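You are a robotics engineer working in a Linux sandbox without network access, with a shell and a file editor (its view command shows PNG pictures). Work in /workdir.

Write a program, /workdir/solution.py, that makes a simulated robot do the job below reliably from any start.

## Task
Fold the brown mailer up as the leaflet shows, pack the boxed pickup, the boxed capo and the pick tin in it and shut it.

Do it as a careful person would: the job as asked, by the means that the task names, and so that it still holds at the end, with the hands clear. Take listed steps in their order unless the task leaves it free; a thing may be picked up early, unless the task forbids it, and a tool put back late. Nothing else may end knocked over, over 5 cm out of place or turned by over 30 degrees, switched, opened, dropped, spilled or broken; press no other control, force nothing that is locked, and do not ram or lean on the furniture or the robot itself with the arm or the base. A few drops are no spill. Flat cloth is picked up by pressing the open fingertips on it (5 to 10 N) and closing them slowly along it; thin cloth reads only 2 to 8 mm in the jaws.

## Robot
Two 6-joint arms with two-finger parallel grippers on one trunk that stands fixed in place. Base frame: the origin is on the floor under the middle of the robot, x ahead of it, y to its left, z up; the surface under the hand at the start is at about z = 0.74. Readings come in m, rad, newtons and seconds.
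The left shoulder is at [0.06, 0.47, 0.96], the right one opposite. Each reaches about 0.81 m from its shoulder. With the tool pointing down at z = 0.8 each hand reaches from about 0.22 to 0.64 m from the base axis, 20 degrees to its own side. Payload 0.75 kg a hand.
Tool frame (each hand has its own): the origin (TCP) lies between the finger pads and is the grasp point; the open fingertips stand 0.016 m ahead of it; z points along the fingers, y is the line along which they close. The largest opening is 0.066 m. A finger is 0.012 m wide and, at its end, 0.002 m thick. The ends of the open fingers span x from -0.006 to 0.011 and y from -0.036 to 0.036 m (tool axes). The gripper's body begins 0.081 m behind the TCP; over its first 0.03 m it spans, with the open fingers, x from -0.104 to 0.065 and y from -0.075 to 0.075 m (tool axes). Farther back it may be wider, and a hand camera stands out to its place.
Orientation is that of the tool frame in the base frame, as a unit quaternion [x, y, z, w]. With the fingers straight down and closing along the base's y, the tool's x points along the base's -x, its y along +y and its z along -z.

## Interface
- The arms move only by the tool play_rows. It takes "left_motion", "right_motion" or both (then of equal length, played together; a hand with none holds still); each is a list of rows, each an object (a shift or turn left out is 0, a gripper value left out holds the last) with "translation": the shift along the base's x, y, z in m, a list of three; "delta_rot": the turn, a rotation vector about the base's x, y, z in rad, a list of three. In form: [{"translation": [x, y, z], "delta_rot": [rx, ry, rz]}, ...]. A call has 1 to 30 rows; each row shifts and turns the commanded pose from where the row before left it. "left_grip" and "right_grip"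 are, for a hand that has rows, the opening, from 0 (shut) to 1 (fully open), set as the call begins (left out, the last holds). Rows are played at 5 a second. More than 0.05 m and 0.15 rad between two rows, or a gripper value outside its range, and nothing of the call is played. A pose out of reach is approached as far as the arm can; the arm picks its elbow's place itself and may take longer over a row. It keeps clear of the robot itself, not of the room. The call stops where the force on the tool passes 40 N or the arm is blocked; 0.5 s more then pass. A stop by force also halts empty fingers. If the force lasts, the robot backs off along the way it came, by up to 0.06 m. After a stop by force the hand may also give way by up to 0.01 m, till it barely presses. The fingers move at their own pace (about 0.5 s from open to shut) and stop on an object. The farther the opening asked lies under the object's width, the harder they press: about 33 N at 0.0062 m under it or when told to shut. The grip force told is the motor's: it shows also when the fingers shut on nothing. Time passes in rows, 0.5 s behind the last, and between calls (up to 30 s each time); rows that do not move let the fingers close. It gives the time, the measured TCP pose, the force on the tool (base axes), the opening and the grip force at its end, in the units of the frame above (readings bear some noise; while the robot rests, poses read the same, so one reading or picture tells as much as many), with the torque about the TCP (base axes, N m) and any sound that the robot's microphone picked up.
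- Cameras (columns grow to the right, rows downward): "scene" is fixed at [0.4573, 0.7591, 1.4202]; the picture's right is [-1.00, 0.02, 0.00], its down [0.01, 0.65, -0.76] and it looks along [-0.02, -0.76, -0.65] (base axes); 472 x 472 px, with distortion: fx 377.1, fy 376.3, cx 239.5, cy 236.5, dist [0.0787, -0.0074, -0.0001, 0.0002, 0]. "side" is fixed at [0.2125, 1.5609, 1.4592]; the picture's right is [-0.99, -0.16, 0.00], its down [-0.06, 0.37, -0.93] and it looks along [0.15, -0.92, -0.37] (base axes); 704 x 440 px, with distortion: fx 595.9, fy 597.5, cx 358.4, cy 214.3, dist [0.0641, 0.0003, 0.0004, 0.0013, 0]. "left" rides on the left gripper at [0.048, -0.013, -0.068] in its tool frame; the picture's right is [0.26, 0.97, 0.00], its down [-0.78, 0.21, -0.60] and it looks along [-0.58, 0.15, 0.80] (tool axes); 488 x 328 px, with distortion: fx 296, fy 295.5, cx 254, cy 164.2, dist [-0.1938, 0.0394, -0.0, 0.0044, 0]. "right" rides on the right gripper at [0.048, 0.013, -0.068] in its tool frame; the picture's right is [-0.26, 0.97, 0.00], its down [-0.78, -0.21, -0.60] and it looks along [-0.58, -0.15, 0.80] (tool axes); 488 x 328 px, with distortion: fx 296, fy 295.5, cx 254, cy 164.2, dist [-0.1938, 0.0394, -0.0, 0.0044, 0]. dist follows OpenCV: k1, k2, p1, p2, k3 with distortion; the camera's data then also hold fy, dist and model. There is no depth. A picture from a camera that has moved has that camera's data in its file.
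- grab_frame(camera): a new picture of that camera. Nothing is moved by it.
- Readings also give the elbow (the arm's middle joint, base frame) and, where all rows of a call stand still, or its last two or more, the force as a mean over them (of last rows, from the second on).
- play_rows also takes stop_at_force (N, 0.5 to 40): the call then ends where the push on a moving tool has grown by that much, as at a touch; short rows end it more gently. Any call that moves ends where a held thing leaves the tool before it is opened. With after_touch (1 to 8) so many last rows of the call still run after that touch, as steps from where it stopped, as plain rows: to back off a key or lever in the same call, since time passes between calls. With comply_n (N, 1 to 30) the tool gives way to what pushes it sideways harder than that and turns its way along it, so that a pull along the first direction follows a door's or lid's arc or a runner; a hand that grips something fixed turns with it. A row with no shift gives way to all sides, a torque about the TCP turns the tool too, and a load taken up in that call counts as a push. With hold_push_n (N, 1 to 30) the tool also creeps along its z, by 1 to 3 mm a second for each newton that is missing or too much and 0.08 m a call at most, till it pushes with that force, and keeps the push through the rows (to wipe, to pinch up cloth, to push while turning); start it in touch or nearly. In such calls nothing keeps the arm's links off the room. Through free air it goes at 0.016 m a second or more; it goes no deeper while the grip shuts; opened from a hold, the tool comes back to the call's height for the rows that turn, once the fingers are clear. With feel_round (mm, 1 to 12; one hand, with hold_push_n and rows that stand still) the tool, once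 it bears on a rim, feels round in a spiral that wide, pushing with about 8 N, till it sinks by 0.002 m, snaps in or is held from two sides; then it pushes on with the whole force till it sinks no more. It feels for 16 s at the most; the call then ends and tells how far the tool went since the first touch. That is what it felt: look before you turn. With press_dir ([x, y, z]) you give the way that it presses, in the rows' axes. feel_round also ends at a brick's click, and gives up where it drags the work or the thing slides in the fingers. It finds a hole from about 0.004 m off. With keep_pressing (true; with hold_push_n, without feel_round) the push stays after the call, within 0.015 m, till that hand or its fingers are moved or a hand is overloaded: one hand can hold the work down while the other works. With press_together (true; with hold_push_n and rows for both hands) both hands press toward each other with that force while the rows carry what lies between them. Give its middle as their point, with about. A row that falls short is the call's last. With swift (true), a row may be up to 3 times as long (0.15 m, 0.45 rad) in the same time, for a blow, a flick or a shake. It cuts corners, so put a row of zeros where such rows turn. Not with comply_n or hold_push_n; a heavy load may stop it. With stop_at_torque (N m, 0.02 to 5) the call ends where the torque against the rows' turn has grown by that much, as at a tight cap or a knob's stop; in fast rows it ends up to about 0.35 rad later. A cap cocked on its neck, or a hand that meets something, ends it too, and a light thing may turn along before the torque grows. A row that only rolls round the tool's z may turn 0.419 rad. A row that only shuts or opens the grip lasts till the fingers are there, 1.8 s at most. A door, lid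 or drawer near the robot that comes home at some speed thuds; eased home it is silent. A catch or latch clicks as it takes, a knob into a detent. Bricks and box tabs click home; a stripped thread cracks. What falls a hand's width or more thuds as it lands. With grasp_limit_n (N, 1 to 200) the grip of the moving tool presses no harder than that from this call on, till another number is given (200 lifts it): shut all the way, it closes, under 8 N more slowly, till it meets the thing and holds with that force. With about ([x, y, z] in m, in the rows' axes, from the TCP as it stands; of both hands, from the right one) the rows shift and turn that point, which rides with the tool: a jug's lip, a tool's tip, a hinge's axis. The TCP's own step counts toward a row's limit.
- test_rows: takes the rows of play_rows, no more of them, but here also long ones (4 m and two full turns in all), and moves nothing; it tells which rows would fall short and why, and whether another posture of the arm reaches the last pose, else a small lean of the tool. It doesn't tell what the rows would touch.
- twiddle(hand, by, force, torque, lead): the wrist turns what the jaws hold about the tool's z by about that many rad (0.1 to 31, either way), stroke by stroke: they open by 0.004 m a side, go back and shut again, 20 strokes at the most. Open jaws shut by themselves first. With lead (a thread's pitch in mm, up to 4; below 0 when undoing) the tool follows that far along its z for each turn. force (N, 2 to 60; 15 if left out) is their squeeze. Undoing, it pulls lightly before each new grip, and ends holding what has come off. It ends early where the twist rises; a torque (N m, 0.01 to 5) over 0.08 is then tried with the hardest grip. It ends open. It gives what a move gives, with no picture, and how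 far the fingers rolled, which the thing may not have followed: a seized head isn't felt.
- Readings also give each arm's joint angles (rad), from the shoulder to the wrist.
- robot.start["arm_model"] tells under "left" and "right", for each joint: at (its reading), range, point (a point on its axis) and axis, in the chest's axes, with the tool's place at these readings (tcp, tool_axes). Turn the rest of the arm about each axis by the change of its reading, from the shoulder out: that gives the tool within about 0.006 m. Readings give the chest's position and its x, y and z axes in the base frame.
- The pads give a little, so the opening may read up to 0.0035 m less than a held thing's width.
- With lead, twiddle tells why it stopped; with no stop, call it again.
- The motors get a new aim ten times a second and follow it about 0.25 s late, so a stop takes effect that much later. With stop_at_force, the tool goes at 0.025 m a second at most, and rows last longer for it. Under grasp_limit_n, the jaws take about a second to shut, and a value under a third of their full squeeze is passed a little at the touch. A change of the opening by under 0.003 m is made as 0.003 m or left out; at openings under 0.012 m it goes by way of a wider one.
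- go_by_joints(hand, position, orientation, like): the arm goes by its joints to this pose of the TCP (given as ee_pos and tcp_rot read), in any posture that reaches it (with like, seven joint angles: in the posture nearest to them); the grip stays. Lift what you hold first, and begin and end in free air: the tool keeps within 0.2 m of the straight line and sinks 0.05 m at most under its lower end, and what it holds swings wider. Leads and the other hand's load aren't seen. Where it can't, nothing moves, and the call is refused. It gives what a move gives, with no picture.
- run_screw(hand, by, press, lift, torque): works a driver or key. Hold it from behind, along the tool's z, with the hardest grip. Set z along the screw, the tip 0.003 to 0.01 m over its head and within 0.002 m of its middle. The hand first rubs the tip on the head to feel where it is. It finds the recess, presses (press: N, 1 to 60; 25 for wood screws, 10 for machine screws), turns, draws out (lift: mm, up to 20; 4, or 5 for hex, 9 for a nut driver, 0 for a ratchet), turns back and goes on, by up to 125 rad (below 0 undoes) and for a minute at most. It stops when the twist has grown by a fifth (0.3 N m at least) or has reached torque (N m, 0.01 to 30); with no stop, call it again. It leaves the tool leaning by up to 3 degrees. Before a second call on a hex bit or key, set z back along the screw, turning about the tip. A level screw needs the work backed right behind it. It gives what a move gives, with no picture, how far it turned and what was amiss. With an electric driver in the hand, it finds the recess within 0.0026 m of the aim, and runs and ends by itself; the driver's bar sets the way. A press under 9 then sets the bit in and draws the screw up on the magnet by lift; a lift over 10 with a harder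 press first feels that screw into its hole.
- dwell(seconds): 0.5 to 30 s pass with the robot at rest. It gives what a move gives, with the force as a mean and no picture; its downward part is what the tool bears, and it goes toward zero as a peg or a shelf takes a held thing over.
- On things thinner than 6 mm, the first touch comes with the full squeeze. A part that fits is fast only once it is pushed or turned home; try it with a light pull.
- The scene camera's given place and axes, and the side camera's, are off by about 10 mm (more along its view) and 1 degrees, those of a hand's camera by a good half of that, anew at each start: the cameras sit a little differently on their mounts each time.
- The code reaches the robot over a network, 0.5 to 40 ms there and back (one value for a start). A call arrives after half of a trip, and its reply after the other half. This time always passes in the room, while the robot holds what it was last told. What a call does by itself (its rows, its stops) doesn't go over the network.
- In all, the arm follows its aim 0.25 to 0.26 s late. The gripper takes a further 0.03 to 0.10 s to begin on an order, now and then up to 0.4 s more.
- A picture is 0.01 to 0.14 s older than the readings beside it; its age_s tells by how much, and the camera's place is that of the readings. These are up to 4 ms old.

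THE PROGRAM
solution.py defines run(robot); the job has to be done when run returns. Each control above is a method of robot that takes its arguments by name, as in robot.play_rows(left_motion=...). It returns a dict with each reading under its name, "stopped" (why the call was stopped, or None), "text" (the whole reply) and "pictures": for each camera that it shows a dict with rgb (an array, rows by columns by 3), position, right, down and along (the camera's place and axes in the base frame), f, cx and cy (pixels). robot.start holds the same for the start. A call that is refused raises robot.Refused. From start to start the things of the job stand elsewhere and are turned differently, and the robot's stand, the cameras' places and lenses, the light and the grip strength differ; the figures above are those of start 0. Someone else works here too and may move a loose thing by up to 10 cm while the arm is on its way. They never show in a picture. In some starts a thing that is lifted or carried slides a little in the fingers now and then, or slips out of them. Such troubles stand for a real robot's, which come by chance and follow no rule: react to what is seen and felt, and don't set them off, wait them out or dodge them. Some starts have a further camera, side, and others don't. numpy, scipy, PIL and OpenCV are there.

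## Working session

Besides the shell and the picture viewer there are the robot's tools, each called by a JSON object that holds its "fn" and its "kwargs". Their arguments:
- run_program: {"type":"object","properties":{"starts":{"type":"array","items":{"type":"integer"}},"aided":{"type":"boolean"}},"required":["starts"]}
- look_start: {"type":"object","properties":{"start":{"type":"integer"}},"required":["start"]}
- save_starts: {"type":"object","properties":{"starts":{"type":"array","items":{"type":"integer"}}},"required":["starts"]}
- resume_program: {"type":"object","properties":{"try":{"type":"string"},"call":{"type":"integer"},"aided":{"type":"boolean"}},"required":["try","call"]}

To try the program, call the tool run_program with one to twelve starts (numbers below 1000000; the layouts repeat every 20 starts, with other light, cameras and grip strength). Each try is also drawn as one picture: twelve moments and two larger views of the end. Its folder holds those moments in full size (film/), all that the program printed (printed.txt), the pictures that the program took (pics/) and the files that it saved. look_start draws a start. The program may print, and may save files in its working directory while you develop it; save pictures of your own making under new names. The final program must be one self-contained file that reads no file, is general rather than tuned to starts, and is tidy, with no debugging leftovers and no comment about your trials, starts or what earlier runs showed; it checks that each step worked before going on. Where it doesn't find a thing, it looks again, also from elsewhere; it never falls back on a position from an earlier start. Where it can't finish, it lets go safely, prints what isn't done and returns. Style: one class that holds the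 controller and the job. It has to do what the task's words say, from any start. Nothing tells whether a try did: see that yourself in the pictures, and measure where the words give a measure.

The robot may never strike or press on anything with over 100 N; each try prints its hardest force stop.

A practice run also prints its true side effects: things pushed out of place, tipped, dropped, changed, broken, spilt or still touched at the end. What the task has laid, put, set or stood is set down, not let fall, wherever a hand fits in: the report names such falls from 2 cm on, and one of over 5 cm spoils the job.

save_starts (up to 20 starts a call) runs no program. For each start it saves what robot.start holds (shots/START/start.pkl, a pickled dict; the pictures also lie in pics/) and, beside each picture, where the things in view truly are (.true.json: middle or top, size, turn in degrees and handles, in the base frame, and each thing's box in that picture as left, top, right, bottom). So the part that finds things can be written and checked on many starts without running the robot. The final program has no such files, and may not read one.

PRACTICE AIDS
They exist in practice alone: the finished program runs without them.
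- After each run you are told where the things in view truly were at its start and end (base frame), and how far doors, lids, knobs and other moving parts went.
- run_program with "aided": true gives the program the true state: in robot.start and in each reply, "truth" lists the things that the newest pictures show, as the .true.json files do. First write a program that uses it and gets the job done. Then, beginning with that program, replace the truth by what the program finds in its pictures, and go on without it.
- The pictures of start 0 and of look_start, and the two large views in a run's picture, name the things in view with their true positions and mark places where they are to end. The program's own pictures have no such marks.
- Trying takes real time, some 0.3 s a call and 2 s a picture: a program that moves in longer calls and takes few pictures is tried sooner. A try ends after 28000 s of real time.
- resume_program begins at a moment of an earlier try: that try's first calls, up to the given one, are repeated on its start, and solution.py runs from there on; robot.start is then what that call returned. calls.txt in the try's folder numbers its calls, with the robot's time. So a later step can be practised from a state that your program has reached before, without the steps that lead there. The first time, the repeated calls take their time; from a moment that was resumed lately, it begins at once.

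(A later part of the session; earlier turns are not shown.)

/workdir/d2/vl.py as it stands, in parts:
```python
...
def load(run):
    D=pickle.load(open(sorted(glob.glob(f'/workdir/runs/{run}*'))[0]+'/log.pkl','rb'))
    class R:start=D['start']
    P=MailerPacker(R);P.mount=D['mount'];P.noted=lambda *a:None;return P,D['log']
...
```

View /workdir/tmp/a.png

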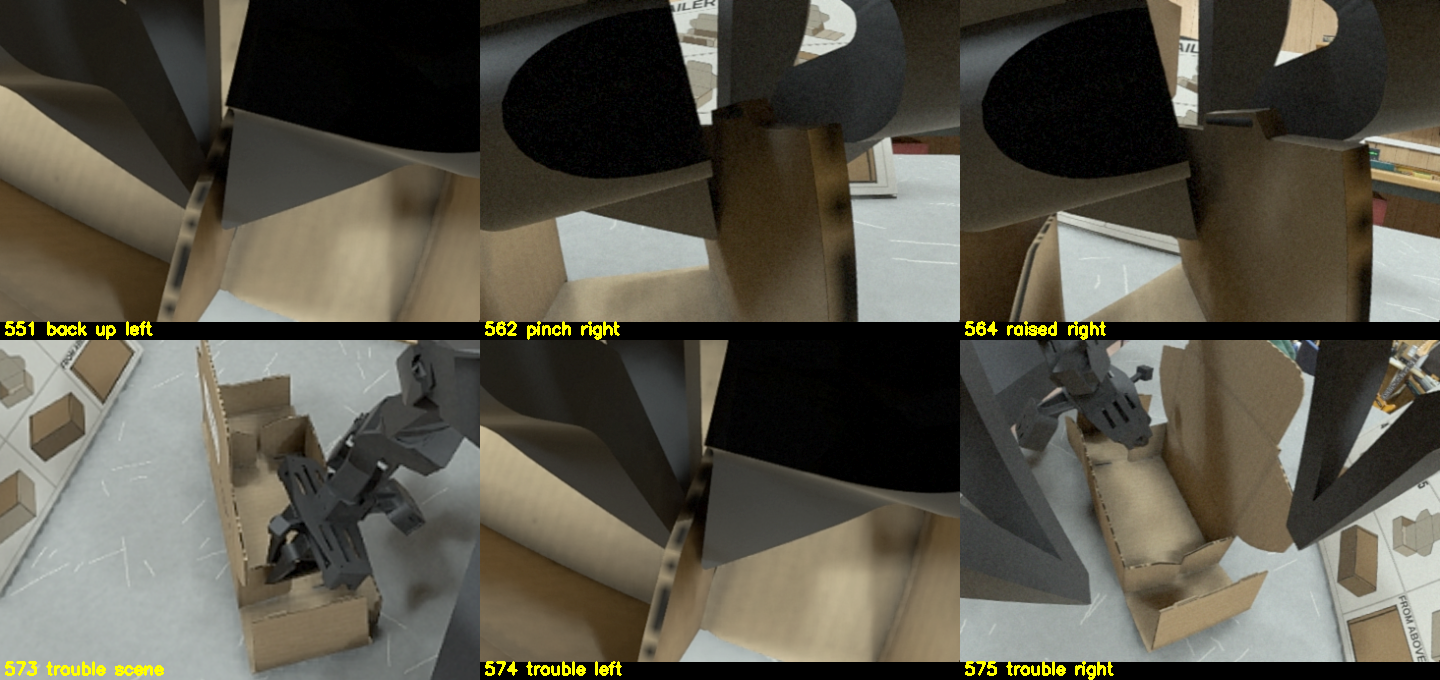

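```bash
cd /workdir; ls runs | sed -n '50,70p' | tr '\n' ' '; grep -l "raised" runs/0[4-6]*/printed.txt runs/0[4-6]*/out.txt 2>/dev/null | tr '\n' ' '; for f in $(grep -l "raised" runs/0[4-6]*/printed.txt); do echo $f; grep "raised" -B1 -A2 $f | cut -c1-150; done | tail -70
```

```text
045_start33 046_start33 047_start33 048_start33 049_start33 050_start33 051_start33 052_start33 053_start33 054_start33 055_start33 056_start33 057_start33 058_start33 059_start33 060_start33 061_start33 062_start33 063_start33 064_start102 064_start103 runs/045_start33/printed.txt runs/049_start33/printed.txt runs/050_start33/printed.txt runs/057_start33/printed.txt runs/065_start133/out.txt runs/068_start104/out.txt runs/068_start107/out.txt runs/068_start133/out.txt runs/068_start202/out.txt runs/068_start209/out.txt runs/045_start33/printed.txt
345 pinch: box[-0.  0.  0.] RT=92 w1.8 e[-3.  1.  0.]
347 raised: box[ 1. -1. -1.] tilt6 RO=17 LBE=84 LO=6 RFE=-14 RI=8 w1.8 e[25. -1. -9.]
352 at: box[1. 1. 0.] RO=13 LBE=82 LO=1 RFE=-10 RI=12
CHECK router 353 t=515 [410. 151. -45.] B=86 F=85 RO=13 RBE=92 LBE=82 RT=91 RFE=-10 LFE=-8 LI=11 LT=90 RI=12
runs/049_start33/printed.txt
366 pinch: box[ 0.  0. -0.]  w1.8 e[-1.  1. -3.]
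368 raised: box[-1. -0. -0.] tilt1 RO=55 RT=60 RI=6 w1.8 e[12.  1. -5.]
373 at: box[-2.  0. -0.] RO=29 RT=80 RI=11
CHECK router 374 t=550 [392. 162. -52.] B=88 F=81 RO=29 RBE=92 LBE=90 RT=80 RFE=85 LFE=-13 LI=11 LT=90 RI=11
runs/050_start33/printed.txt
366 pinch: box[ 0.  0. -0.]  w1.8 e[-1.  0. -4.]
368 raised: box[-1.  1. -0.] tilt1 RO=67 RT=49 RI=4 w1.8 e[11.  2. -5.]
373 at: box[-3. -0. -0.] B=90 RO=36 RT=73 RI=10
CHECK router 374 t=550 [391. 162. -52.] B=90 F=81 RO=36 RBE=92 LBE=90 RT=73 RFE=86 LFE=-13 LI=11 LT=90 RI=10
runs/057_start33/printed.txt
435 pinch: box[-0.  1. -1.] tilt1 LI=9 LT=92 w1.8 e[0. 0. 1.]
437 raised: box[ 1.  3. -1.] tilt1 LO=71 LFE=88 LI=3 LT=39 w1.8 e[-1.  0.  1.]
442 at: box[ 1.  3. -1.] tilt1 LO=39 LFE=86 LI=8 LT=68
CHECK louter 443 t=652 [ 400.  151. -101.] B=90 F=87 RO=90 RBE=90 LBE=90 LO=39 RT=84 RFE=90 LFE=86 LI=8 LT=68 RI=96
```

```bash
cd /workdir; ls runs/050_start33 | head -30; grep -n "def raise_outer" -A22 runs/050_start33/solution.py 2>/dev/null | head -60; grep -n "raise_outer" -r src_bak1 src_bak2 d2 dev 2>/dev/null | cut -c1-160; cat runs/050_start33/printed.txt | cut -c1-140
```

```text
calls.txt
ck_router.pkl
film
film.png
log.pkl
pics
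printed.txt
solution.py
503:    def raise_outer(self, hand, slant=45):
504-        side = SIDE[hand]
505-        grip = grip_at(216 * side, 8, 90 + 90 * side, side) @ spin(Y, -slant)
506-        top, inner = self.folds[hand + ' top'], self.folds[hand + ' inner']
507-
508-        def pose(outer, undo):
509-            return self.on_panel(hand + ' inner', grip, {hand + ' outer': outer, hand + ' top': top - undo * 0.8, hand + ' inner': inner - undo * 0.2})
510-
511-        self.pinch(hand, pose(0, 0))
512-        self.move(hand, *(pose(78 * part, 62 * part) for part in np.linspace(0.1, 1, 10)))
513-        self.peek('raised', hand)  #DEV
514-        self.wait(5)
515-        self.move(hand, *(pose(78 - 36 * part, 62 - 37 * part) for part in np.linspace(0.2, 1, 5)))
516-        self.let_go(hand, 40)
517-        self.folds[hand + ' outer'] = 38
518-
519-    def straddle(self, hand, slant, angle, tilt, radius, width):
520-        """Open jaws over a side wall, of which the outer finger bears on the wall."""
521-        side = SIDE[hand]
522-        wall = self.box @ shift(0, 2.2 * slant - 64, 0) @ spin(UP, 90 - 90 * side) @ shift(103.2, 0, CARD / 2) @ spin(Y, -angle)
523-        touch = 69.2 if angle + tilt < 90 else radius
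524-        return (wall @ shift(touch, 0, -CARD / 2) @ spin(Y, angle + tilt) @ shift(-width / 2, 0, radius - touch)
525-                @ hand_pose((0, 0, 0), -90 * side) @ spin(Y, -slant))
src_bak1/c_ops.py:155:    def raise_outer(self, hand, slant=45):
src_bak2/c_ops.py:163:    def raise_outer(self, hand, slant=45):
src_bak2/d_job.py:116:            self.raise_outer(hand, raise_slant)
d2/j1.py:36:def router(d):d.raise_outer('right');d.locate()
d2/j1.py:42:def louter(d):d.carry('right',np.array([400,150,-101]));d.locate();d.raise_outer('left',35);d.locate()
366 pinch: box[ 0.  0. -0.]  w1.8 e[-1.  0. -4.]
368 raised: box[-1.  1. -0.] tilt1 RO=67 RT=49 RI=4 w1.8 e[11.  2. -5.]
373 at: box[-3. -0. -0.] B=90 RO=36 RT=73 RI=10
CHECK router 374 t=550 [391. 162. -52.] B=90 F=81 RO=36 RBE=92 LBE=90 RT=73 RFE=86 LFE=-13 LI=11 LT=90 RI=10
379 straddle: box[ 0.  0. -0.] RO=34 RT=100 RI=12 w66.0 e[ 2. -1. -4.]
382 upright: box[-0.  1. -0.] tilt1 RO=87 RT=80 RFE=94 w66.0 e[ 3. -1. -5.]
384 w66.0: box[-1.  1. -0.] RI=16 w66.0 e[ 2. -1. -4.]
386 w56: box[-2.  1. -0.] RT=76 RI=28 w56.0 e[-1.  1.  2.]
388 w48: box[-2.  1. -0.] RT=72 RI=45 w48.8 e[-3.  3.  7.]
390 w42: box[-2.  2. -0.] RT=79 RFE=92 RI=58 w42.2 e[-3.  1.  2.]
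TROUBLE 391 the arm was stopped: stopped in row 3 (right hand): the held thing left the tool; the commanded pose is now the measured one ['r
395 end: box[-2.  2. -0.] RT=82 RI=69 w1.8 e[-7. -7. -7.] w31.2 e[0. 0. 0.]
```

```bash
cd /workdir; for s in 104 107 209 211; do echo == $s; sed -n '/^CHECK 4/,$p' runs/068_start$s/out.txt | cut -c1-130 | grep -v "^Trouble\| look " | head -42; done
```

```text
== 104
CHECK 4 404 t=611 [294. 180. -95.] LBE=90 LT=90 RI=11 LI=8 RT=87 RBE=88
411 pinch: box[-1.  1. -1.]  w1.9 e[ 0. -1. -1.]
424 under: box[ 2.  2. -0.] tilt5 L=3 w55.5 e[-0. -0.  2.]
433 held: box[ 3.  2. -0.] F=9 L=0 w55.8 e[-1.  1.  1.]
436 up: box[4. 4. 1.] F=36 w36.6 e[ 7. -8. -4.]
438 top: box[4. 5. 1.] F=141 LFE=-11 RFE=-11 w36.0 e[12. -5. 11.]
441 free: box[4. 5. 1.] F=80 LFE=-8 RFE=-8 w35.7 e[-2. -1.  2.]
CHECK 5 453 t=714 [369. 157.  -6.] F=80 LBE=89 LT=90 LFE=-8 RI=11 LI=8 RFE=-8 RT=87 RBE=88
462 pinch: box[ 1. -1. -1.]  w1.9 e[ 2. -0. -0.]
477 half: box[-1. -2. -0.] B=48 w1.9 e[2. 4. 2.] w0.0 e[ 0. -1.  1.]
484 back up: box[-0. -3. -0.] B=87 F=82 w1.9 e[ 1. -3. -1.]
CHECK 6 491 t=786 [381. 149. -19.] B=48 F=82 LBE=91 LT=90 LFE=-8 RI=11 LI=8 RFE=-8 RT=87 RBE=88
507 pinch: box[-0. -1. -0.] B=48 w1.9 e[ 1. -1.  2.]
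509 top: box[ 5. -3.  1.] RFE=151 w1.9 e[-0. -1.  3.]
514 free: box[ 2. -3. -0.] RFE=84 w24.8 e[ 0. -1.  2.]
CHECK 7 541 t=894 [328. 188. -76.] B=48 F=84 LBE=90 LT=90 LFE=-8 RI=11 LI=8 RFE=84 RT=87 RBE=88
567 pinch: box[-1. -1. -1.] B=43 LBE=95 w1.9 e[ 0. -0. -0.]
570 back up: box[-1. -1. -1.] B=92 w1.9 e[1. 2. 1.]
582 pinch: box[ 0. -1. -1.] RT=85 w1.9 e[-1. -1.  1.]
584 raised: box[1. 2. 1.] tilt5 LO=5 RI=5 RO=34 RT=63 w2.2 e[32.  5. -3.]
TROUBLE 592 the right outer panel stands at 13 degrees ['right_side', 'side_wall', 'expect']
595 trouble: box[ 0.  0. -0.] LO=1 F=86 RI=9 RO=15 RT=76 w1.9 e[0. 1. 1.] w65.7 e[ 0. -0.  1.]
617 pinch: box[-0. 15. -1.] tilt41 B=42 F=80 w1.9 e[ 0. -1. -2.]
636 pinch: box[-0. -2. -0.] LBE=90 w1.9 e[ 0. -0. -2.]
639 back up: box[ 0. -0.  2.] B=92 w1.9 e[-0.  3.  2.]
650 pinch: box[ 1. -0. -0.] RO=13 RT=65 w1.9 e[-3. -2.  2.]
652 raised: box[2. 1. 1.] tilt6 LO=6 RI=4 RO=43 RT=44 w1.9 e[27.  2. -4.]
TROUBLE 661 the right outer panel stands at 20 degrees ['right_side', 'side_wall', 'expect']
664 trouble: box[-1.  1. -0.] LO=1 F=86 RI=8 RO=20 RT=68 w1.9 e[1. 2. 1.] w65.7 e[ 1. -2.  2.]
681 pinch: box[-0. 14. -0.] tilt42 B=42 F=80 w1.9 e[ 0.  0. -1.]
703 pinch: box[ 1. -2.  1.]  w1.9 e[ 1. -1. -1.]
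706 back up: box[ 1. -1.  1.] B=92 w1.9 e[1. 3. 4.]
718 pinch: box[ 1. -2. -0.] RI=10 RT=85 w0.0 e[-2. -1.  2.]
TROUBLE 718 the right hand missed the card ['right_side', 'side_wall', 'raise_outer', 'pinch']
721 trouble: box[ 1. -2. -0.]  w1.9 e[2. 3. 3.] w0.0 e[-2. -1.  2.]
== 107
CHECK 4 400 t=634 [293. 183. -90.] LBE=92 RI=9 RBE=91 RT=90 LT=90 LI=9
407 pinch: box[ 1. -1.  0.]  w1.9 e[ 1. -1. -0.]
420 under: box[-0.  3.  0.] tilt5 L=3 w55.9 e[ 1. -1.  0.]
430 held: box[2. 5. 0.] L=0 F=7 w56.3 e[-0.  1. -1.]
433 up: box[1. 6. 0.] F=1 w36.2 e[ 2. -1. -0.]
435 top: box[1. 6. 0.]  w36.2 e[ 2. -1.  0.]
438 free: box[1. 7. 0.]  w36.2 e[ 1. -0. -2.]
TROUBLE 447 the front panel stands at 2 degrees ['front_wall', 'expect']
450 trouble: box[ 0.  0. -1.]  w0.0 e[-1.  1. -2.] w66.0 e[ 1. -3.  0.]
469 pinch: box[-1. -1.  0.]  w1.9 e[-1. -1.  2.]
481 under: box[-4.  2. -2.] tilt4 L=3 w55.9 e[ 2. -1. -1.]
492 held: box[-3.  4. -1.] L=0 F=7 w56.3 e[ 1.  0. -2.]
495 up: box[-3.  6.  0.] F=34 w37.4 e[ 8. -9. -8.]
497 top: box[-1.  9.  1.] F=142 RFE=-14 w36.7 e[16. -6. 10.]
500 free: box[-1.  9.  1.] LFE=-23 F=78 RFE=-10 w36.2 e[ 2. -1. -1.]
CHECK 5 513 t=852 [364. 156.  -6.] LBE=89 RI=9 RBE=91 RT=90 LT=89 LI=9 LFE=-10 F=78 RFE=-10
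520 pinch: box[0. 0. 0.] LBE=92 LFE=-10 w1.9 e[ 1. -1.  1.]
535 half: box[2. 4. 2.] B=46 F=81 w1.9 e[1. 6. 2.] w0.0 e[ 3. -1. -2.]
542 back up: box[ 1. -1.  1.] B=84 LBE=90 w1.9 e[ 2. -4. -0.]
CHECK 6 549 t=915 [380. 149. -17.] B=48 LBE=90 RI=9 RBE=91 RT=90 LT=89 LI=9 LFE=-10 F=82 RFE=-10
567 LOST right 1 [-4.1  0.2 -0.5]
577 pinch: box[1. 1. 1.] B=47 w1.9 e[ 2.  3. -2.]
579 top: box[0. 4. 2.] tilt1 F=84 RFE=144 w2.4 e[ 5.  7. -1.]
584 free: box[1. 2. 2.] tilt1 RFE=83 w25.0 e[ 2.  3. -1.]
CHECK 7 594 t=1012 [320. 185. -75.] B=47 LBE=89 RI=8 RBE=91 RT=90 LT=89 LI=9 LFE=-10 F=83 RFE=83
613 pinch: box[ 1.  1. -1.] B=41 LBE=92 w1.9 e[-0. -1.  1.]
616 back up: box[1. 3. 3.] B=92 LBE=90 w2.1 e[-1. -0.  1.]
625 pinch: box[ 2.  0. -0.]  w1.9 e[ 5.  3. -1.]
627 raised: box[3. 2. 1.] tilt6 RI=3 LO=6 RT=66 RO=34 w2.2 e[37.  8. -4.]
TROUBLE 635 the right outer panel stands at 13 degrees ['right_side', 'side_wall', 'expect']
638 trouble: box[ 2. -0. -1.] RI=7 LO=1 RT=79 F=87 RO=15 w1.9 e[-2. -1.  0.] w66.0 e[ 3.  2. -1.]
656 pinch: box[-0.  7. -0.] tilt28 B=42 LBE=93 F=81 w1.9 e[-0. -1.  0.]
675 pinch: box[ 1. -1.  0.]  w1.9 e[ 0. -1.  1.]
678 back up: box[3. 2. 2.] B=92 LBE=90 w2.1 e[0. 1. 2.]
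687 pinch: box[ 2. -0.  0.] RT=67 RO=12 w1.9 e[2. 3. 0.]
689 raised: box[2. 1. 0.] tilt6 RI=2 LO=6 RT=44 RO=44 w2.1 e[29.  5. -5.]
TROUBLE 698 the right outer panel stands at 19 degrees ['right_side', 'side_wall', 'expect']
701 trouble: box[ 1. -0.  0.] RI=6 LO=1 RT=68 F=87 RO=21 w1.9 e[ 1. -0.  1.] w66.0 e[5. 3. 0.]
720 pinch: box[-1.  5. -0.] tilt26 B=42 F=81 w1.9 e[-1. -1.  1.]
739 pinch: box[ 1. -2. -0.]  w1.9 e[ 0. -1.  1.]
742 back up: box[2. 3. 3.] B=92 LBE=89 w2.1 e[0. 1. 2.]
752 pinch: box[ 2. -1. -0.] RI=8 RT=86 RO=18 w0.0 e[ 3.  2. -2.]
== 209
CHECK 4 418 t=666 [290. 184. -94.] LBE=89 RBE=91 LT=90 LI=8 RI=11 RT=87
425 pinch: box[-1.  0. -0.] LBE=91 w2.0 e[-1. -3. -0.]
439 under: box[1. 2. 1.] tilt5 L=3 w55.7 e[-1.  1.  1.]
448 held: box[4. 5. 1.] L=0 F=8 w56.0 e[-3.  3.  1.]
451 up: box[4. 6. 1.] F=1 w36.0 e[-1.  1.  2.]
453 top: box[4. 6. 1.]  w36.0 e[-2. -2.  2.]
456 free: box[4. 6. 1.]  w36.0 e[-2.  2.  1.]
TROUBLE 460 the front panel stands at 7 degrees ['front_wall', 'expect']
463 trouble: box[-1.  1. -0.]  w0.0 e[-4.  3. -2.] w66.0 e[-1.  0.  3.]
482 pinch: box[-3. -1.  1.]  w2.0 e[-4.  2.  0.]
494 under: box[-1.  2. -0.] tilt5 L=3 w56.0 e[-2.  1.  3.]
504 held: box[ 4.  3. -0.] L=0 F=9 w56.3 e[-2.  2.  1.]
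507 up: box[4. 5. 1.] F=37 w37.2 e[ 6. -8. -4.]
509 top: box[4. 6. 1.] F=143 LFE=-16 RFE=-16 w36.8 e[10. -4. 11.]
512 free: box[4. 6. 1.] F=82 LFE=-28 RFE=-13 w36.2 e[-1.  1.  1.]
CHECK 5 519 t=854 [366. 150.  -6.] LBE=89 RBE=91 F=82 LT=90 LI=7 LFE=-13 RI=10 RT=86 RFE=-13
526 pinch: box[-0.  2.  0.] LBE=90 LFE=-13 w2.0 e[1. 1. 1.]
540 half: box[2. 3. 2.] B=49 F=84 w2.0 e[-1.  4.  1.] w0.0 e[-1.  0.  0.]
547 back up: box[2. 0. 1.] B=84 LBE=88 F=86 w2.0 e[-1. -2. -1.]
CHECK 6 555 t=915 [378. 148. -18.] B=48 LBE=89 RBE=91 F=86 LT=90 LI=7 LFE=-13 RI=10 RT=86 RFE=-13
577 pinch: box[-2. -1. -0.] B=48 w2.0 e[-1. -0. -1.]
579 top: box[ 1. -2.  1.] tilt1 F=80 RFE=147 w2.2 e[1. 3. 3.]
584 free: box[-3. -2. -0.] F=83 RFE=86 w25.1 e[-5. -2.  6.]
CHECK 7 590 t=994 [317. 186. -77.] B=47 LBE=88 RBE=91 F=83 LT=90 LI=7 LFE=-13 RI=10 RT=86 RFE=86
610 pinch: box[-1.  1.  1.] B=42 LBE=90 w2.0 e[-2. -3. -1.]
613 back up: box[-4.  1.  3.] B=92 w2.2 e[-6. -2. -1.]
625 pinch: box[-2.  1.  0.]  w2.0 e[-1.  0.  2.]
627 raised: box[-0.  2.  1.] tilt6 LO=6 RO=34 RI=5 RT=64 w2.3 e[32.  6. -1.]
TROUBLE 635 the right outer panel stands at 14 degrees ['right_side', 'side_wall', 'expect']
638 trouble: box[ 1. -1.  0.] LO=1 RO=15 F=88 RI=9 RT=78 w2.0 e[-6. -2. -2.] w66.0 e[ 2. -0.  3.]
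655 pinch: box[-1.  5.  0.] tilt27 B=42 F=83 w2.0 e[-2. -4.  0.]
675 pinch: box[-1.  2.  0.]  w2.0 e[-2. -2.  0.]
678 back up: box[-2.  4.  3.] B=92 w2.0 e[-4. -0. -1.]
687 pinch: box[0. 1. 1.] RO=12 RI=7 RT=69 w2.0 e[-2.  1.  1.]
689 raised: box[1. 1. 1.] tilt7 LO=7 RO=42 RI=4 RT=46 RFE=88 w2.2 e[28.  3. -2.]
TROUBLE 703 the right outer panel stands at 19 degrees ['right_side', 'side_wall', 'expect']
706 trouble: box[-0.  0.  0.] LO=1 RO=20 F=88 RI=8 RT=68 w2.0 e[-2. -1. -1.] w66.0 e[-1. -1.  5.]
725 pinch: box[-2.  6.  0.] tilt27 B=42 F=82 w2.0 e[-2. -2.  0.]
744 pinch: box[-2.  0.  0.]  w2.0 e[-2. -3. -1.]
747 back up: box[-3.  2.  1.] B=92 w2.0 e[-4.  1. -1.]
756 pinch: box[-3.  0.  1.] RO=19 RI=11 RT=86 w0.0 e[-3.  1.  3.]
TROUBLE 756 the right hand missed the card ['right_side', 'side_wall', 'raise_outer', 'pinch']
== 211
CHECK 4 414 t=649 [304. 187. -98.] RBE=94 LBE=92 RT=91 RI=10 LT=89 LI=12
421 pinch: box[-1. -2.  0.]  w1.7 e[-1.  2. -2.]
434 under: box[-4.  1. -1.] tilt5 L=3 w56.0 e[15. -1. 11.]
443 held: box[-5.  6. -1.] L=0 F=12 w55.4 e[8. 2. 4.]
446 up: box[-5.  8.  0.] F=31 w37.1 e[  6.  -9. -10.]
448 top: box[-3. 12.  1.] F=144 LFE=-17 RFE=-17 w36.8 e[15. -5.  9.]
451 free: box[-3. 12.  1.] F=75 LFE=-13 RFE=-13 w36.2 e[-2.  0. -2.]
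CHECK 5 458 t=735 [370. 153.  -7.] RBE=94 F=75 LBE=92 RT=90 RI=10 LFE=-13 LT=89 LI=12 RFE=-13
465 pinch: box[ 2.  3. -0.]  w1.7 e[ 3.  1. -0.]
479 half: box[-0.  5.  2.] B=46 F=80 w1.7 e[ 2.  7. -2.] w0.0 e[ 1.  0. -1.]
486 back up: box[-1.  1.  1.] B=79 w1.7 e[ 2.  2. -1.]
CHECK 6 495 t=799 [381. 147. -17.] B=46 RBE=94 F=80 LBE=91 RT=90 RI=10 LFE=-13 LT=89 LI=11 RFE=-13
521 pinch: box[-1. -2. -1.] tilt1 B=46 w1.7 e[ 0.  1. -2.]
523 top: box[-0.  1.  0.] tilt1 F=86 RFE=144 w2.3 e[ 6.  5. -1.]
528 free: box[ 2. -1.  0.] tilt1 RFE=83 w25.2 e[ 1. -1. -1.]
541 LOST right 3 [ 0.3  2.6 -0.6]
541 LOST right 1 [ 0.3  2.6 -0.6]
554 LOST right 5 [-0.3  2.8 -0.3]
TROUBLE 554 the right front ear panel stands at 9 degrees ['right_front_ear', 'expect']
557 trouble: box[-6.  1. -1.] tilt1  w1.7 e[-0.  1.  2.] w65.3 e[-0. -1.  2.]
577 pinch: box[-1. -0. -0.] B=39 LBE=92 w1.7 e[-0.  2. -1.]
586 pinch: box[-1. -1. -0.]  w0.0 e[ 2. -0. -5.]
TROUBLE 586 the right hand missed the card ['right_front_ear', 'swing', 'pinch']
589 trouble: box[-1. -1. -0.]  w1.7 e[-0.  1. -1.] w0.0 e[ 2. -0. -5.]
609 pinch: box[-1. -1.  0.] LBE=95 w1.7 e[-1. -0. -2.]
613 LOST right 1 [-1.   0.3  0. ]
617 LOST right 1 [-1.   0.3  0. ]
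626 pinch: box[-1.  0. -0.]  w0.0 e[ 4. -1. -6.]
TROUBLE 626 the right hand missed the card ['right_front_ear', 'swing', 'pinch']
629 trouble: box[-1.  0. -0.]  w1.7 e[-1. -0. -2.] w0.0 e[ 4. -1. -6.]
```

```bash
cd /workdir; cat d2/j1.py | sed -n 20,60p | cut -c1-260; cat > tmp/x1.py <<'E'
import pickle,numpy as np,sys
from scipy.spatial.transform import Rotation as R
np.set_printoptions(precision=2,suppress=True,linewidth=200)
for run,a,b in (('050_start33',364,370),('068_start133',561,566)):
    D=pickle.load(open(f'runs/{run}/log.pkl','rb'));L=D['log'] if isinstance(D,dict) else D
    for l in L:
        if a<=l['n']<=b and 'left_ee_pos' in l:
            B=np.linalg.inv(l['box'])
            for h in('left','right'):
                M=R.from_quat(l[h+'_tcp_rot']).as_matrix();p=np.array(l[h+'_ee_pos'])*1000+M@[2.5,0,16]
                g=B@l['goal'][h]
                print(run[:3],l['n'],h[0],(B[:3,:3]@p+B[:3,3]).round(),'z',B[:3,:3]@M[:,2],'x',B[:3,:3]@M[:,0],'goal',g[:3,3].round(),'F',(B[:3,:3]@l[h+'_contact_force']).round(),'T',B[:3,:3]@l[h+'_wrist_torque'], 'rot err',np.degrees(R.from_matrix(B[:3,:3]@M@g[:3,:3].T).as_rotvec()).round())
E
python3 tmp/x1.py
```

```text
    d.let_go('left',30)
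    d.hold('left',d.box@hand_pose((40,30,CARD),180,40,100),9);d.locate('held','side','right')
    d.push_over('right',f,69.1,160,42,42,15);d.folds.update({'front':80,'left front ear':-12,'right front ear':-12});d.locate('front','scene','side')
    if not d.folds['front']>60:raise Trouble('front')
LBE='left back ear'
def fears(d):
    d.park('right');d.let_go('left');d.locate();g=grip_at(-132,96,-52,1)
    d.pinch('left',d.on_panel(LBE,g));d.turn('left',LBE,g,'back',75);d.peek('up','side');d.wait(3);d.turn('left',LBE,g,'back',42)
    d.carry('left',np.array([325,190,-76]));d.locate()
    d.swing('right','right front ear',grip_at(139,-106,80,1),152,8,{'front':84});d.park('right');d.locate()
    if not d.folds['right front ear']>60:raise Trouble('front')
    d.carry('left',np.array([398,158,-52]));d.let_go('left',30);d.locate('fears','scene','side')
EAR=grip_at(-134,96,-65,1)
def back(d):
    d.pinch('left',d.on_panel(LBE,EAR));d.turn('left',LBE,EAR,'back',97);d.folds['back']=90
    d.move('left',push=-8*UP,least=3);d.locate('back','scene','side')
def router(d):d.raise_outer('right');d.locate()
def rroll(d):
    d.roll('right',35);d.locate()
def lear(d):
    d.let_go('left',30,80);d.park('left');d.locate();d.carry('right',np.array([405,152,-72]));d.locate('L','scene','side')
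    d.swing('left','left front ear',grip_at(-139,-106,98,1),152,8,{'front':86});d.locate()
def louter(d):d.carry('right',np.array([400,150,-101]));d.locate();d.raise_outer('left',35);d.locate()
def lroll(d):
    d.roll('left',27);d.locate()
    for h in HANDS:d.let_go(h,30,70);d.park(h)
    d.locate('box','scene','side')
def item(d,n):
    t=d.truth[n];return shift(0,0,9)@on_table(t['centre'][0]*1000,t['centre'][1]*1000,t['yaw'])
def goods(d):
    d.hold_wall('right');d.carry('right',np.array([358,92,-12]));d.let_go('right',30,70);d.locate()
    for n,x in(('boxed pickup',3),('boxed capo',53.5),('pick tin',-50.5)):
        d.pick(item(d,n));d.place(x);d.locate('in','right','scene');print(n,spot_of(inverse(d.box)@item(d,n)).round(),d.truth[n]['centre'][2],d.truth[n]['tilt'])
def tuck(d):
    d.hold_wall('right');d.carry('right',np.array([352,140,-85]));d.let_go('right',30,60);d.locate();d.hold_front('right',25,28);d.move('right',push=-5*UP,least=2);d.locate()
    d.swing('left','tuck',grip_at(-68,288,-20,1),112,5,rest=58);d.locate('tuck','scene','side')
def lwing(d):
    d.fold_wing('left');d.let_go('right',30,32);d.park('right');d.locate('lw','scene','side')
def rwing(d):
    d.hold_front('left',-5,18);d.move('left',push=-5*UP,least=2);d.locate();d.fold_wing('right');d.park('right');d.let_go('left',30,30);d.locate('rw','scene','side')
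def shut(d):
050 364 l [-106.   19.   25.] z [-0.01  0.48 -0.88] x [-0.02  0.88  0.48] goal [-98.  28.  32.] F [ 1. -0. 13.] T [ 0.54 -0.01 -0.19] rot err [-3.  0.  2.]
050 364 r [162.   8.  39.] z [ 0.13  0.7  -0.7 ] x [ 0.14 -0.71 -0.69] goal [164.   8.  44.] F [  3. -12.   5.] T [0.04 0.11 0.01] rot err [-0.  2.  0.]
050 365 l [-106.   19.   25.] z [-0.01  0.48 -0.88] x [-0.02  0.88  0.48] goal [-98.  28.  32.] F [ 1.  0. 12.] T [ 0.54  0.01 -0.15] rot err [-3.  0.  2.]
050 365 r [162.   9.  39.] z [ 0.13  0.71 -0.7 ] x [ 0.13 -0.71 -0.69] goal [164.   8.  44.] F [ 3. -5.  3.] T [-0.05  0.12 -0.21] rot err [-0.  2.  0.]
050 367 l [-107.   19.   24.] z [-0.02  0.48 -0.88] x [-0.03  0.88  0.48] goal [-98.  28.  32.] F [ 2. -1. 11.] T [ 0.38 -0.06 -0.06] rot err [-3. -0.  3.]
050 367 r [105.  11.  99.] z [ 0.33  0.7  -0.63] x [ 0.33 -0.71 -0.62] goal [ 97.   8. 107.] F [ 10. -16.   2.] T [ 0.26 -0.07  0.19] rot err [-1.  1.  0.]
050 369 l [-107.   19.   24.] z [-0.02  0.48 -0.88] x [-0.03  0.88  0.48] goal [-98.  28.  32.] F [ 1. -0. 12.] T [ 0.41 -0.16 -0.08] rot err [-3.  0.  3.]
050 369 r [105.  11.  99.] z [ 0.33  0.7  -0.63] x [ 0.33 -0.71 -0.62] goal [ 97.   8. 107.] F [ 7. -9.  2.] T [ 0.19 -0.13  0.11] rot err [-1.  1.  0.]
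050 370 l [-107.   19.   23.] z [-0.02  0.48 -0.88] x [-0.03  0.88  0.48] goal [-98.  28.  32.] F [ 1.  1. 11.] T [ 0.44 -0.05 -0.03] rot err [-3.  0.  3.]
050 370 r [134.   7.  76.] z [ 0.33  0.7  -0.64] x [ 0.32 -0.71 -0.62] goal [134.   8.  86.] F [-7. 12. -7.] T [-0.08  0.01 -0.33] rot err [-1.  2. -0.]
068 561 l [-98.  27.  31.] z [-0.05  0.49 -0.87] x [-0.14  0.86  0.49] goal [-96.  26.  31.] F [ 1.  3. 22.] T [0.14 0.09 0.03] rot err [-2. -1.  3.]
068 561 r [168.  11.  47.] z [ 0.07  0.72 -0.69] x [ 0.05 -0.7  -0.72] goal [167.   8.  44.] F [ 1. -6.  5.] T [-0.12 -0.04 -0.14] rot err [ 1.  2. -1.]
068 563 l [-101.   28.   31.] z [-0.06  0.5  -0.87] x [-0.16  0.85  0.5 ] goal [-96.  26.  31.] F [-2.  1. 26.] T [ 0.26 -0.33 -0.11] rot err [-2. -1.  5.]
068 563 r [143.  16. 105.] z [ 0.24  0.7  -0.68] x [ 0.17 -0.72 -0.68] goal [110.   7. 109.] F [ 15. -19.   3.] T [0.02 0.14 0.38] rot err [-0.  2. -3.]
068 565 l [-101.   28.   31.] z [-0.06  0.5  -0.87] x [-0.16  0.85  0.5 ] goal [-96.  26.  31.] F [-3.  1. 25.] T [ 0.32 -0.14  0.15] rot err [-2. -1.  5.]
068 565 r [143.  17. 105.] z [ 0.24  0.7  -0.68] x [ 0.17 -0.72 -0.68] goal [110.   7. 109.] F [ 11. -14.   2.] T [-0.06  0.05  0.31] rot err [-0.  2. -3.]
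068 566 l [-100.   27.   31.] z [-0.05  0.49 -0.87] x [-0.15  0.85  0.5 ] goal [-96.  26.  31.] F [-1.  2. 21.] T [0.44 0.17 0.25] rot err [-2. -1.  4.]
068 566 r [145.  12.  85.] z [ 0.28  0.71 -0.65] x [ 0.25 -0.71 -0.66] goal [137.   8.  87.] F [ 1. -2.  3.] T [-0.17 -0.03 -0.15] rot err [ 0.  3. -1.]
```

```bash
cd /workdir; sed -n '/^CHECK 6/,/TROUBLE 554/p' runs/068_start211/out.txt | cut -c1-150; python3 d2/vl.py 068_start211:532,536,541,545,549,554 068_start202:612,616,620
```

```text
CHECK 6 495 t=799 [381. 147. -17.] B=46 RBE=94 F=80 LBE=91 RT=90 RI=10 LFE=-13 LT=89 LI=11 RFE=-13
507 look r1 101:0.98 e[ 0.5 -1.  -0.7] d1.3 B=47(47)~1 LT=100(89)~2 RT=99(90)~5
515 look r1 160:0.97 e[ 1.4 -0.2 -0.4] d1.3 LT=101(89)~2 RT=100(90)~1
521 pinch: box[-1. -2. -1.] tilt1 B=46 w1.7 e[ 0.  1. -2.]
523 top: box[-0.  1.  0.] tilt1 F=86 RFE=144 w2.3 e[ 6.  5. -1.]
528 free: box[ 2. -1.  0.] tilt1 RFE=83 w25.2 e[ 1. -1. -1.]
532 look r1 195:0.98 e[ 0.1 -2.   0.4] d1.3 LT=101(89)~5 RFE=85(83)~11 RT=101(90)~1
537 look r2 217:0.95 e[-0.3 -2.6  0.6] d1.0 LT=101(89)~5 RFE=85(83)~5 RT=101(90)~0
541 LOST right 3 [ 0.3  2.6 -0.6]
541 LOST right 1 [ 0.3  2.6 -0.6]
545 look r3 306:0.76 e[-0.3 -2.3  0.4] d0.9 LT=101(89)~1 RFE=85(83)~5 RT=101(90)~0
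550 look r4 121:0.93 e[ 0.3 -2.8  0.3] d0.7 LT=101(89)~1 RFE=83(83)~3 RT=100(90)~0
554 LOST right 5 [-0.3  2.8 -0.3]
554 look r1 210:0.70 e[ 0.8 -6.3  0.8] d1.8 LT=101(89)~5 RFE=9(83)~2 RT=102(90)~1
Trouble in folding the right front ear: the right front ear panel stands at 9 degrees.
TROUBLE 554 the right front ear panel stands at 9 degrees ['right_front_ear', 'expect']
```

View /workdir/tmp/a.png

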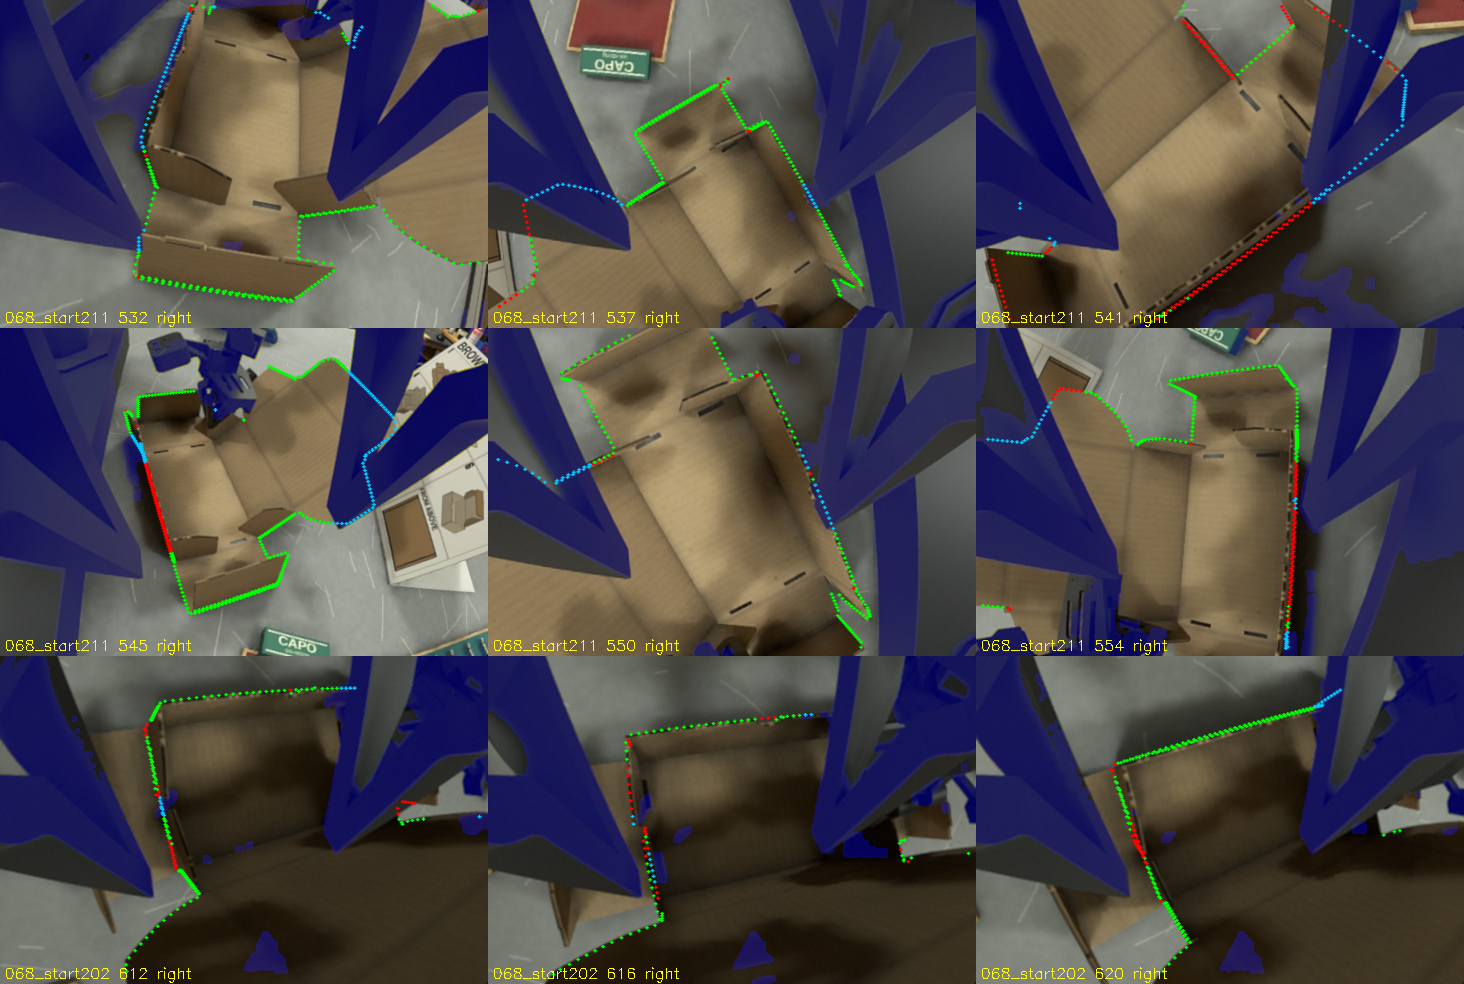

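```bash
cd /workdir; cat src/a2_sight.py
```

```text
# Pictures.
def nudge(by):
    """A small shift (mm) and turn (rad)."""
    return pose_of(cv2.Rodrigues(np.array(by[3:6], float))[0], by[:3])


def camera_of(picture):
    rot = Rotation.from_matrix(np.c_[picture['right'], picture['down'], picture['along']]).as_matrix()
    return pose_of(rot, np.array(picture['position']) * 1000)


def project(picture, points):
    """The pixels of points that are given in the camera's axes."""
    x, y = np.moveaxis(points[..., :2] / np.maximum(points[..., 2:], 1), -1, 0)
    k1, k2, p1, p2, k3 = picture['dist']
    r = np.minimum(x * x + y * y, 2)
    grow = 1 + r * (k1 + r * (k2 + r * k3))
    return np.stack([picture['f'] * (x * grow + 2 * p1 * x * y + p2 * (r + 2 * x * x)) + picture['cx'],
                     picture['fy'] * (y * grow + p1 * (r + 2 * y * y) + 2 * p2 * x * y) + picture['cy']], -1)


def sample(layer, pixels):
    """A map's values at pixels; NaN off the picture."""
    return map_coordinates(layer, [pixels[..., 1], pixels[..., 0]], order=1, cval=np.nan)


def in_frame(picture, pixels, margin=6):
    return ((pixels > margin) & (pixels < np.subtract(picture['rgb'].shape[1::-1], margin))).all(-1)


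def disc(size):
    return cv2.getStructuringElement(cv2.MORPH_ELLIPSE, (size, size))


def warmth_of(rgb):
    """How much redder than blue each pixel is, which tells card from table; NaN on the black grippers."""
    red, green, blue = np.moveaxis(cv2.GaussianBlur(rgb.astype(np.float32), (0, 0), 0.8), -1, 0)
    total = red + green + blue
    light = np.percentile(total, 75)
    black = ((total < 0.42 * light) & (red - blue < 0.1 * total + 4)).astype(np.uint8)
    black = cv2.dilate(cv2.morphologyEx(black, cv2.MORPH_OPEN, np.ones((5, 5))), np.ones((5, 5)))
    return np.where(black, np.nan, (red - blue) / (total + 12))


def brightness_of(rgb):
    grey = cv2.GaussianBlur(rgb.astype(np.float32), (0, 0), 0.8).sum(-1)
    return np.minimum(grey / np.percentile(grey, 75), 1)


def tint_of(rgb):
    """Each pixel's colour apart from its brightness, with light print taken out."""
    logs = np.log(cv2.morphologyEx(cv2.GaussianBlur(rgb.astype(np.float32), (0, 0), 0.6), cv2.MORPH_OPEN, disc(9)) + 4)
    return logs[..., ::2] - logs[..., 1:2]


def hulls_of(mask):
    """The convex outlines of a mask's patches, alone and together with their neighbours."""
    for gap in (5, 25):
        count, groups = cv2.connectedComponents(cv2.dilate(mask, disc(gap)))
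        for group in range(1, count):
            pixels = cv2.findNonZero(np.uint8(groups == group) * mask)
            hull = cv2.convexHull(pixels)
            if 400 < cv2.contourArea(hull) < len(pixels) * 7:
                yield hull


def sides_of(outline):
    """The corners of a convex outline, its sides and their outward normals."""
    corners = cv2.convexHull(np.array(outline, np.float32))[:, 0].astype(float)
    sides = np.roll(corners, -1, 0) - corners
    return corners, sides, unit(sides[:, ::-1] * (1, -1))


def rim_points():
    """Points along the sides of all panels: their panel's number, their place and their outward direction."""
    found = [(number, (*(corner + part * side), CARD / 2), (*normal, 0))
             for number, sides in enumerate(PANEL_SIDES) for corner, side, normal in zip(*sides)
             for count in [int(np.hypot(*side) / 5)] for part in (np.arange(count) + 0.5) / max(count, 1)]
    return [np.array(column) for column in zip(*found)]


PANEL_SIDES = [sides_of(panel[3]) for panel in PANELS.values()]
RIM_PANEL, RIM_POINT, RIM_OUTWARD = rim_points()


def on_card(poses, rays, within=np.inf):
    """Which rays from the origin meet one of the panels at these poses, within a part of their length."""
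    met = np.zeros(rays.shape[:-1], bool)
    for pose, (corners, _, normals) in zip(poses, PANEL_SIDES):
        eye, ways = -pose[:3, 3] @ pose[:3, :3], rays @ pose[:3, :3]
        far = (CARD / 2 - eye[2]) / (ways[..., 2:] + 1e-12)
        inside = (eye + far * ways)[..., :2] @ normals.T < (corners * normals).sum(1) + 1
        met |= inside.all(-1) & (far[..., 0] > 0) & (far[..., 0] < within)
    return met


def placed(poses, panels, points):
    return np.einsum('nij,nj->ni', poses[panels, :3, :3], points) + poses[panels, :3, 3]


def skyline(poses):
    """The points at which panels at these poses stand out against what is behind them, seen from the origin.

    Gives each one's panel, its place on that panel, and the directions along the edge and away from it.
    """
    rot, rays = poses[RIM_PANEL, :3, :3], placed(poses, RIM_PANEL, RIM_POINT)
    outward = np.einsum('nij,nj->ni', rot, RIM_OUTWARD)
    along = np.cross(outward, rot[:, :, 2])
    out = unit(np.cross(along, rays))
    out *= np.sign((out * outward).sum(1))[:, None]
    points = RIM_POINT + np.sign((out * rot[:, :, 2]).sum(1))[:, None] * UP * CARD / 2
    rays = unit(placed(poses, RIM_PANEL, points))
    keep = (abs((along * rays).sum(1)) < 0.97) & ~on_card(poses, rays + np.multiply.outer((0.007, 0.02), out)).any(0)
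    return RIM_PANEL[keep], points[keep], along[keep], out[keep]


def finger_edges():
    """The same for the open fingers as their camera sees them; they count as one more panel."""
    found = []
    for side in (-1, 1):
        for start, way, length, out in (((-3.5, 32.8, 0), (-0.349, 0.095, -1), 34, (-1, -1, 0)),
                                        ((6.25, 34.95, 0), (0.209, 0.419, -1), 34, (1, 0, 1)),
                                        ((-3.5, 32.8, 0), (1, 0, 0), 9.5, (0, -1, 1))):
            found += [np.array([np.add(start, np.multiply(way, step)), way, out]) * (1, side, 1)
                      for step in np.arange(1.5, length - 1, 0.7)]
    return np.full(len(found), len(PANELS)), *np.swapaxes(found, 0, 1)


def unhidden(rays, blockers):
    depth = blockers @ unit(rays).T
    return ~(((blockers ** 2).sum(1)[:, None] - depth ** 2 < 100) & (depth > 30) & (depth < np.linalg.norm(rays, axis=1))).any(0)


def find_edges(warmth, pixels, normals, reach):
    """How far along each normal the card ends (NaN where it does not), and whether the place can be seen at all."""
    steps = np.arange(-reach - 4, reach + 5)
    lines = sample(warmth, pixels[:, None] + steps[:, None] * normals[:, None])
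    drop = np.nan_to_num(lines[:, :-6] + lines[:, 1:-5] + 2 * lines[:, 2:-4] - 2 * lines[:, 4:-2] - lines[:, 5:-1] - lines[:, 6:]) / 4
    before, peak, after = drop[:, :-2], drop[:, 1:-1], drop[:, 2:]
    scores = np.minimum(peak, 0.1) * (peak >= np.maximum(before, after)) * (peak > 0.045) / (1 + (steps[4:-4] / reach) ** 2)
    best = np.arange(len(lines)), scores.argmax(1)
    fine = (before - after)[best] / np.minimum(2 * (before + after - 2 * peak)[best], -1e-9)
    return np.where(scores[best] > 0, steps[4:-4][best[1]] + fine, np.nan), ~np.isnan(lines[:, reach:reach + 9]).any(1)


def mostly(agreed, least):
    return len(agreed) >= least and agreed.mean() > 0.7
```

```bash
cd /workdir; cat > tmp/x2.py <<'E'
import pickle,numpy as np,sys,glob
for run in sys.argv[1:]:
    L=pickle.load(open(glob.glob(f'runs/{run}*')[0]+'/log.pkl','rb'))['log'];last={}
    for l in L:
        for t in l.get('truth') or []:
            if t['name'] in('boxed capo','boxed pickup','pick tin','red goods board'):
                c=np.r_[np.array(t['centre'])*1000,t['yaw'],t['tilt']]
                if t['name'] in last and abs(c-last[t['name']][0]).max()>2.5:print(run,t['name'],last[t['name']][1],'->',l['n'],last[t['name']][0],c,'/'.join(l['where'][:4]))
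                last[t['name']]=c,l['n']
E
python3 tmp/x2.py 068_start211 068_start104 068_start107 068_start209 068_start202 068_start133
```

```text
068_start211 boxed capo 432 -> 433 [ 406. -101.  758.  -25.    0.] [421. -64. 758. -24.   1.] succeeds/front_wall/move/move_hands
068_start211 boxed capo 437 -> 438 [421. -62. 758. -24.   1.] [420. -57. 755. -23.  21.] succeeds/front_wall/hold/travel
068_start104 boxed pickup 411 -> 412 [428. -61. 760. 154.   0.] [438. -70. 760. 151.   0.] succeeds/front_wall/carry/slide
068_start104 boxed capo 411 -> 412 [ 361. -200.  758.  154.    0.] [ 363. -204.  758.  150.    0.] succeeds/front_wall/carry/slide
068_start104 pick tin 411 -> 412 [ 395. -130.  757.  154.    0.] [ 401. -137.  757.  151.    0.] succeeds/front_wall/carry/slide
068_start104 boxed pickup 414 -> 415 [438. -70. 760. 151.   0.] [471. -88. 760. 140.   0.] succeeds/front_wall/bring/carry
068_start104 boxed capo 414 -> 415 [ 363. -204.  758.  150.    0.] [ 372. -206.  758.  140.    0.] succeeds/front_wall/bring/carry
068_start104 pick tin 414 -> 415 [ 401. -137.  757.  151.    0.] [ 422. -147.  757.  140.    0.] succeeds/front_wall/bring/carry
068_start104 red goods board 389 -> 421 [ 396. -129.  744.  154.    0.] [ 423. -146.  744.  140.    0.] succeeds/front_wall/travel/move
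```

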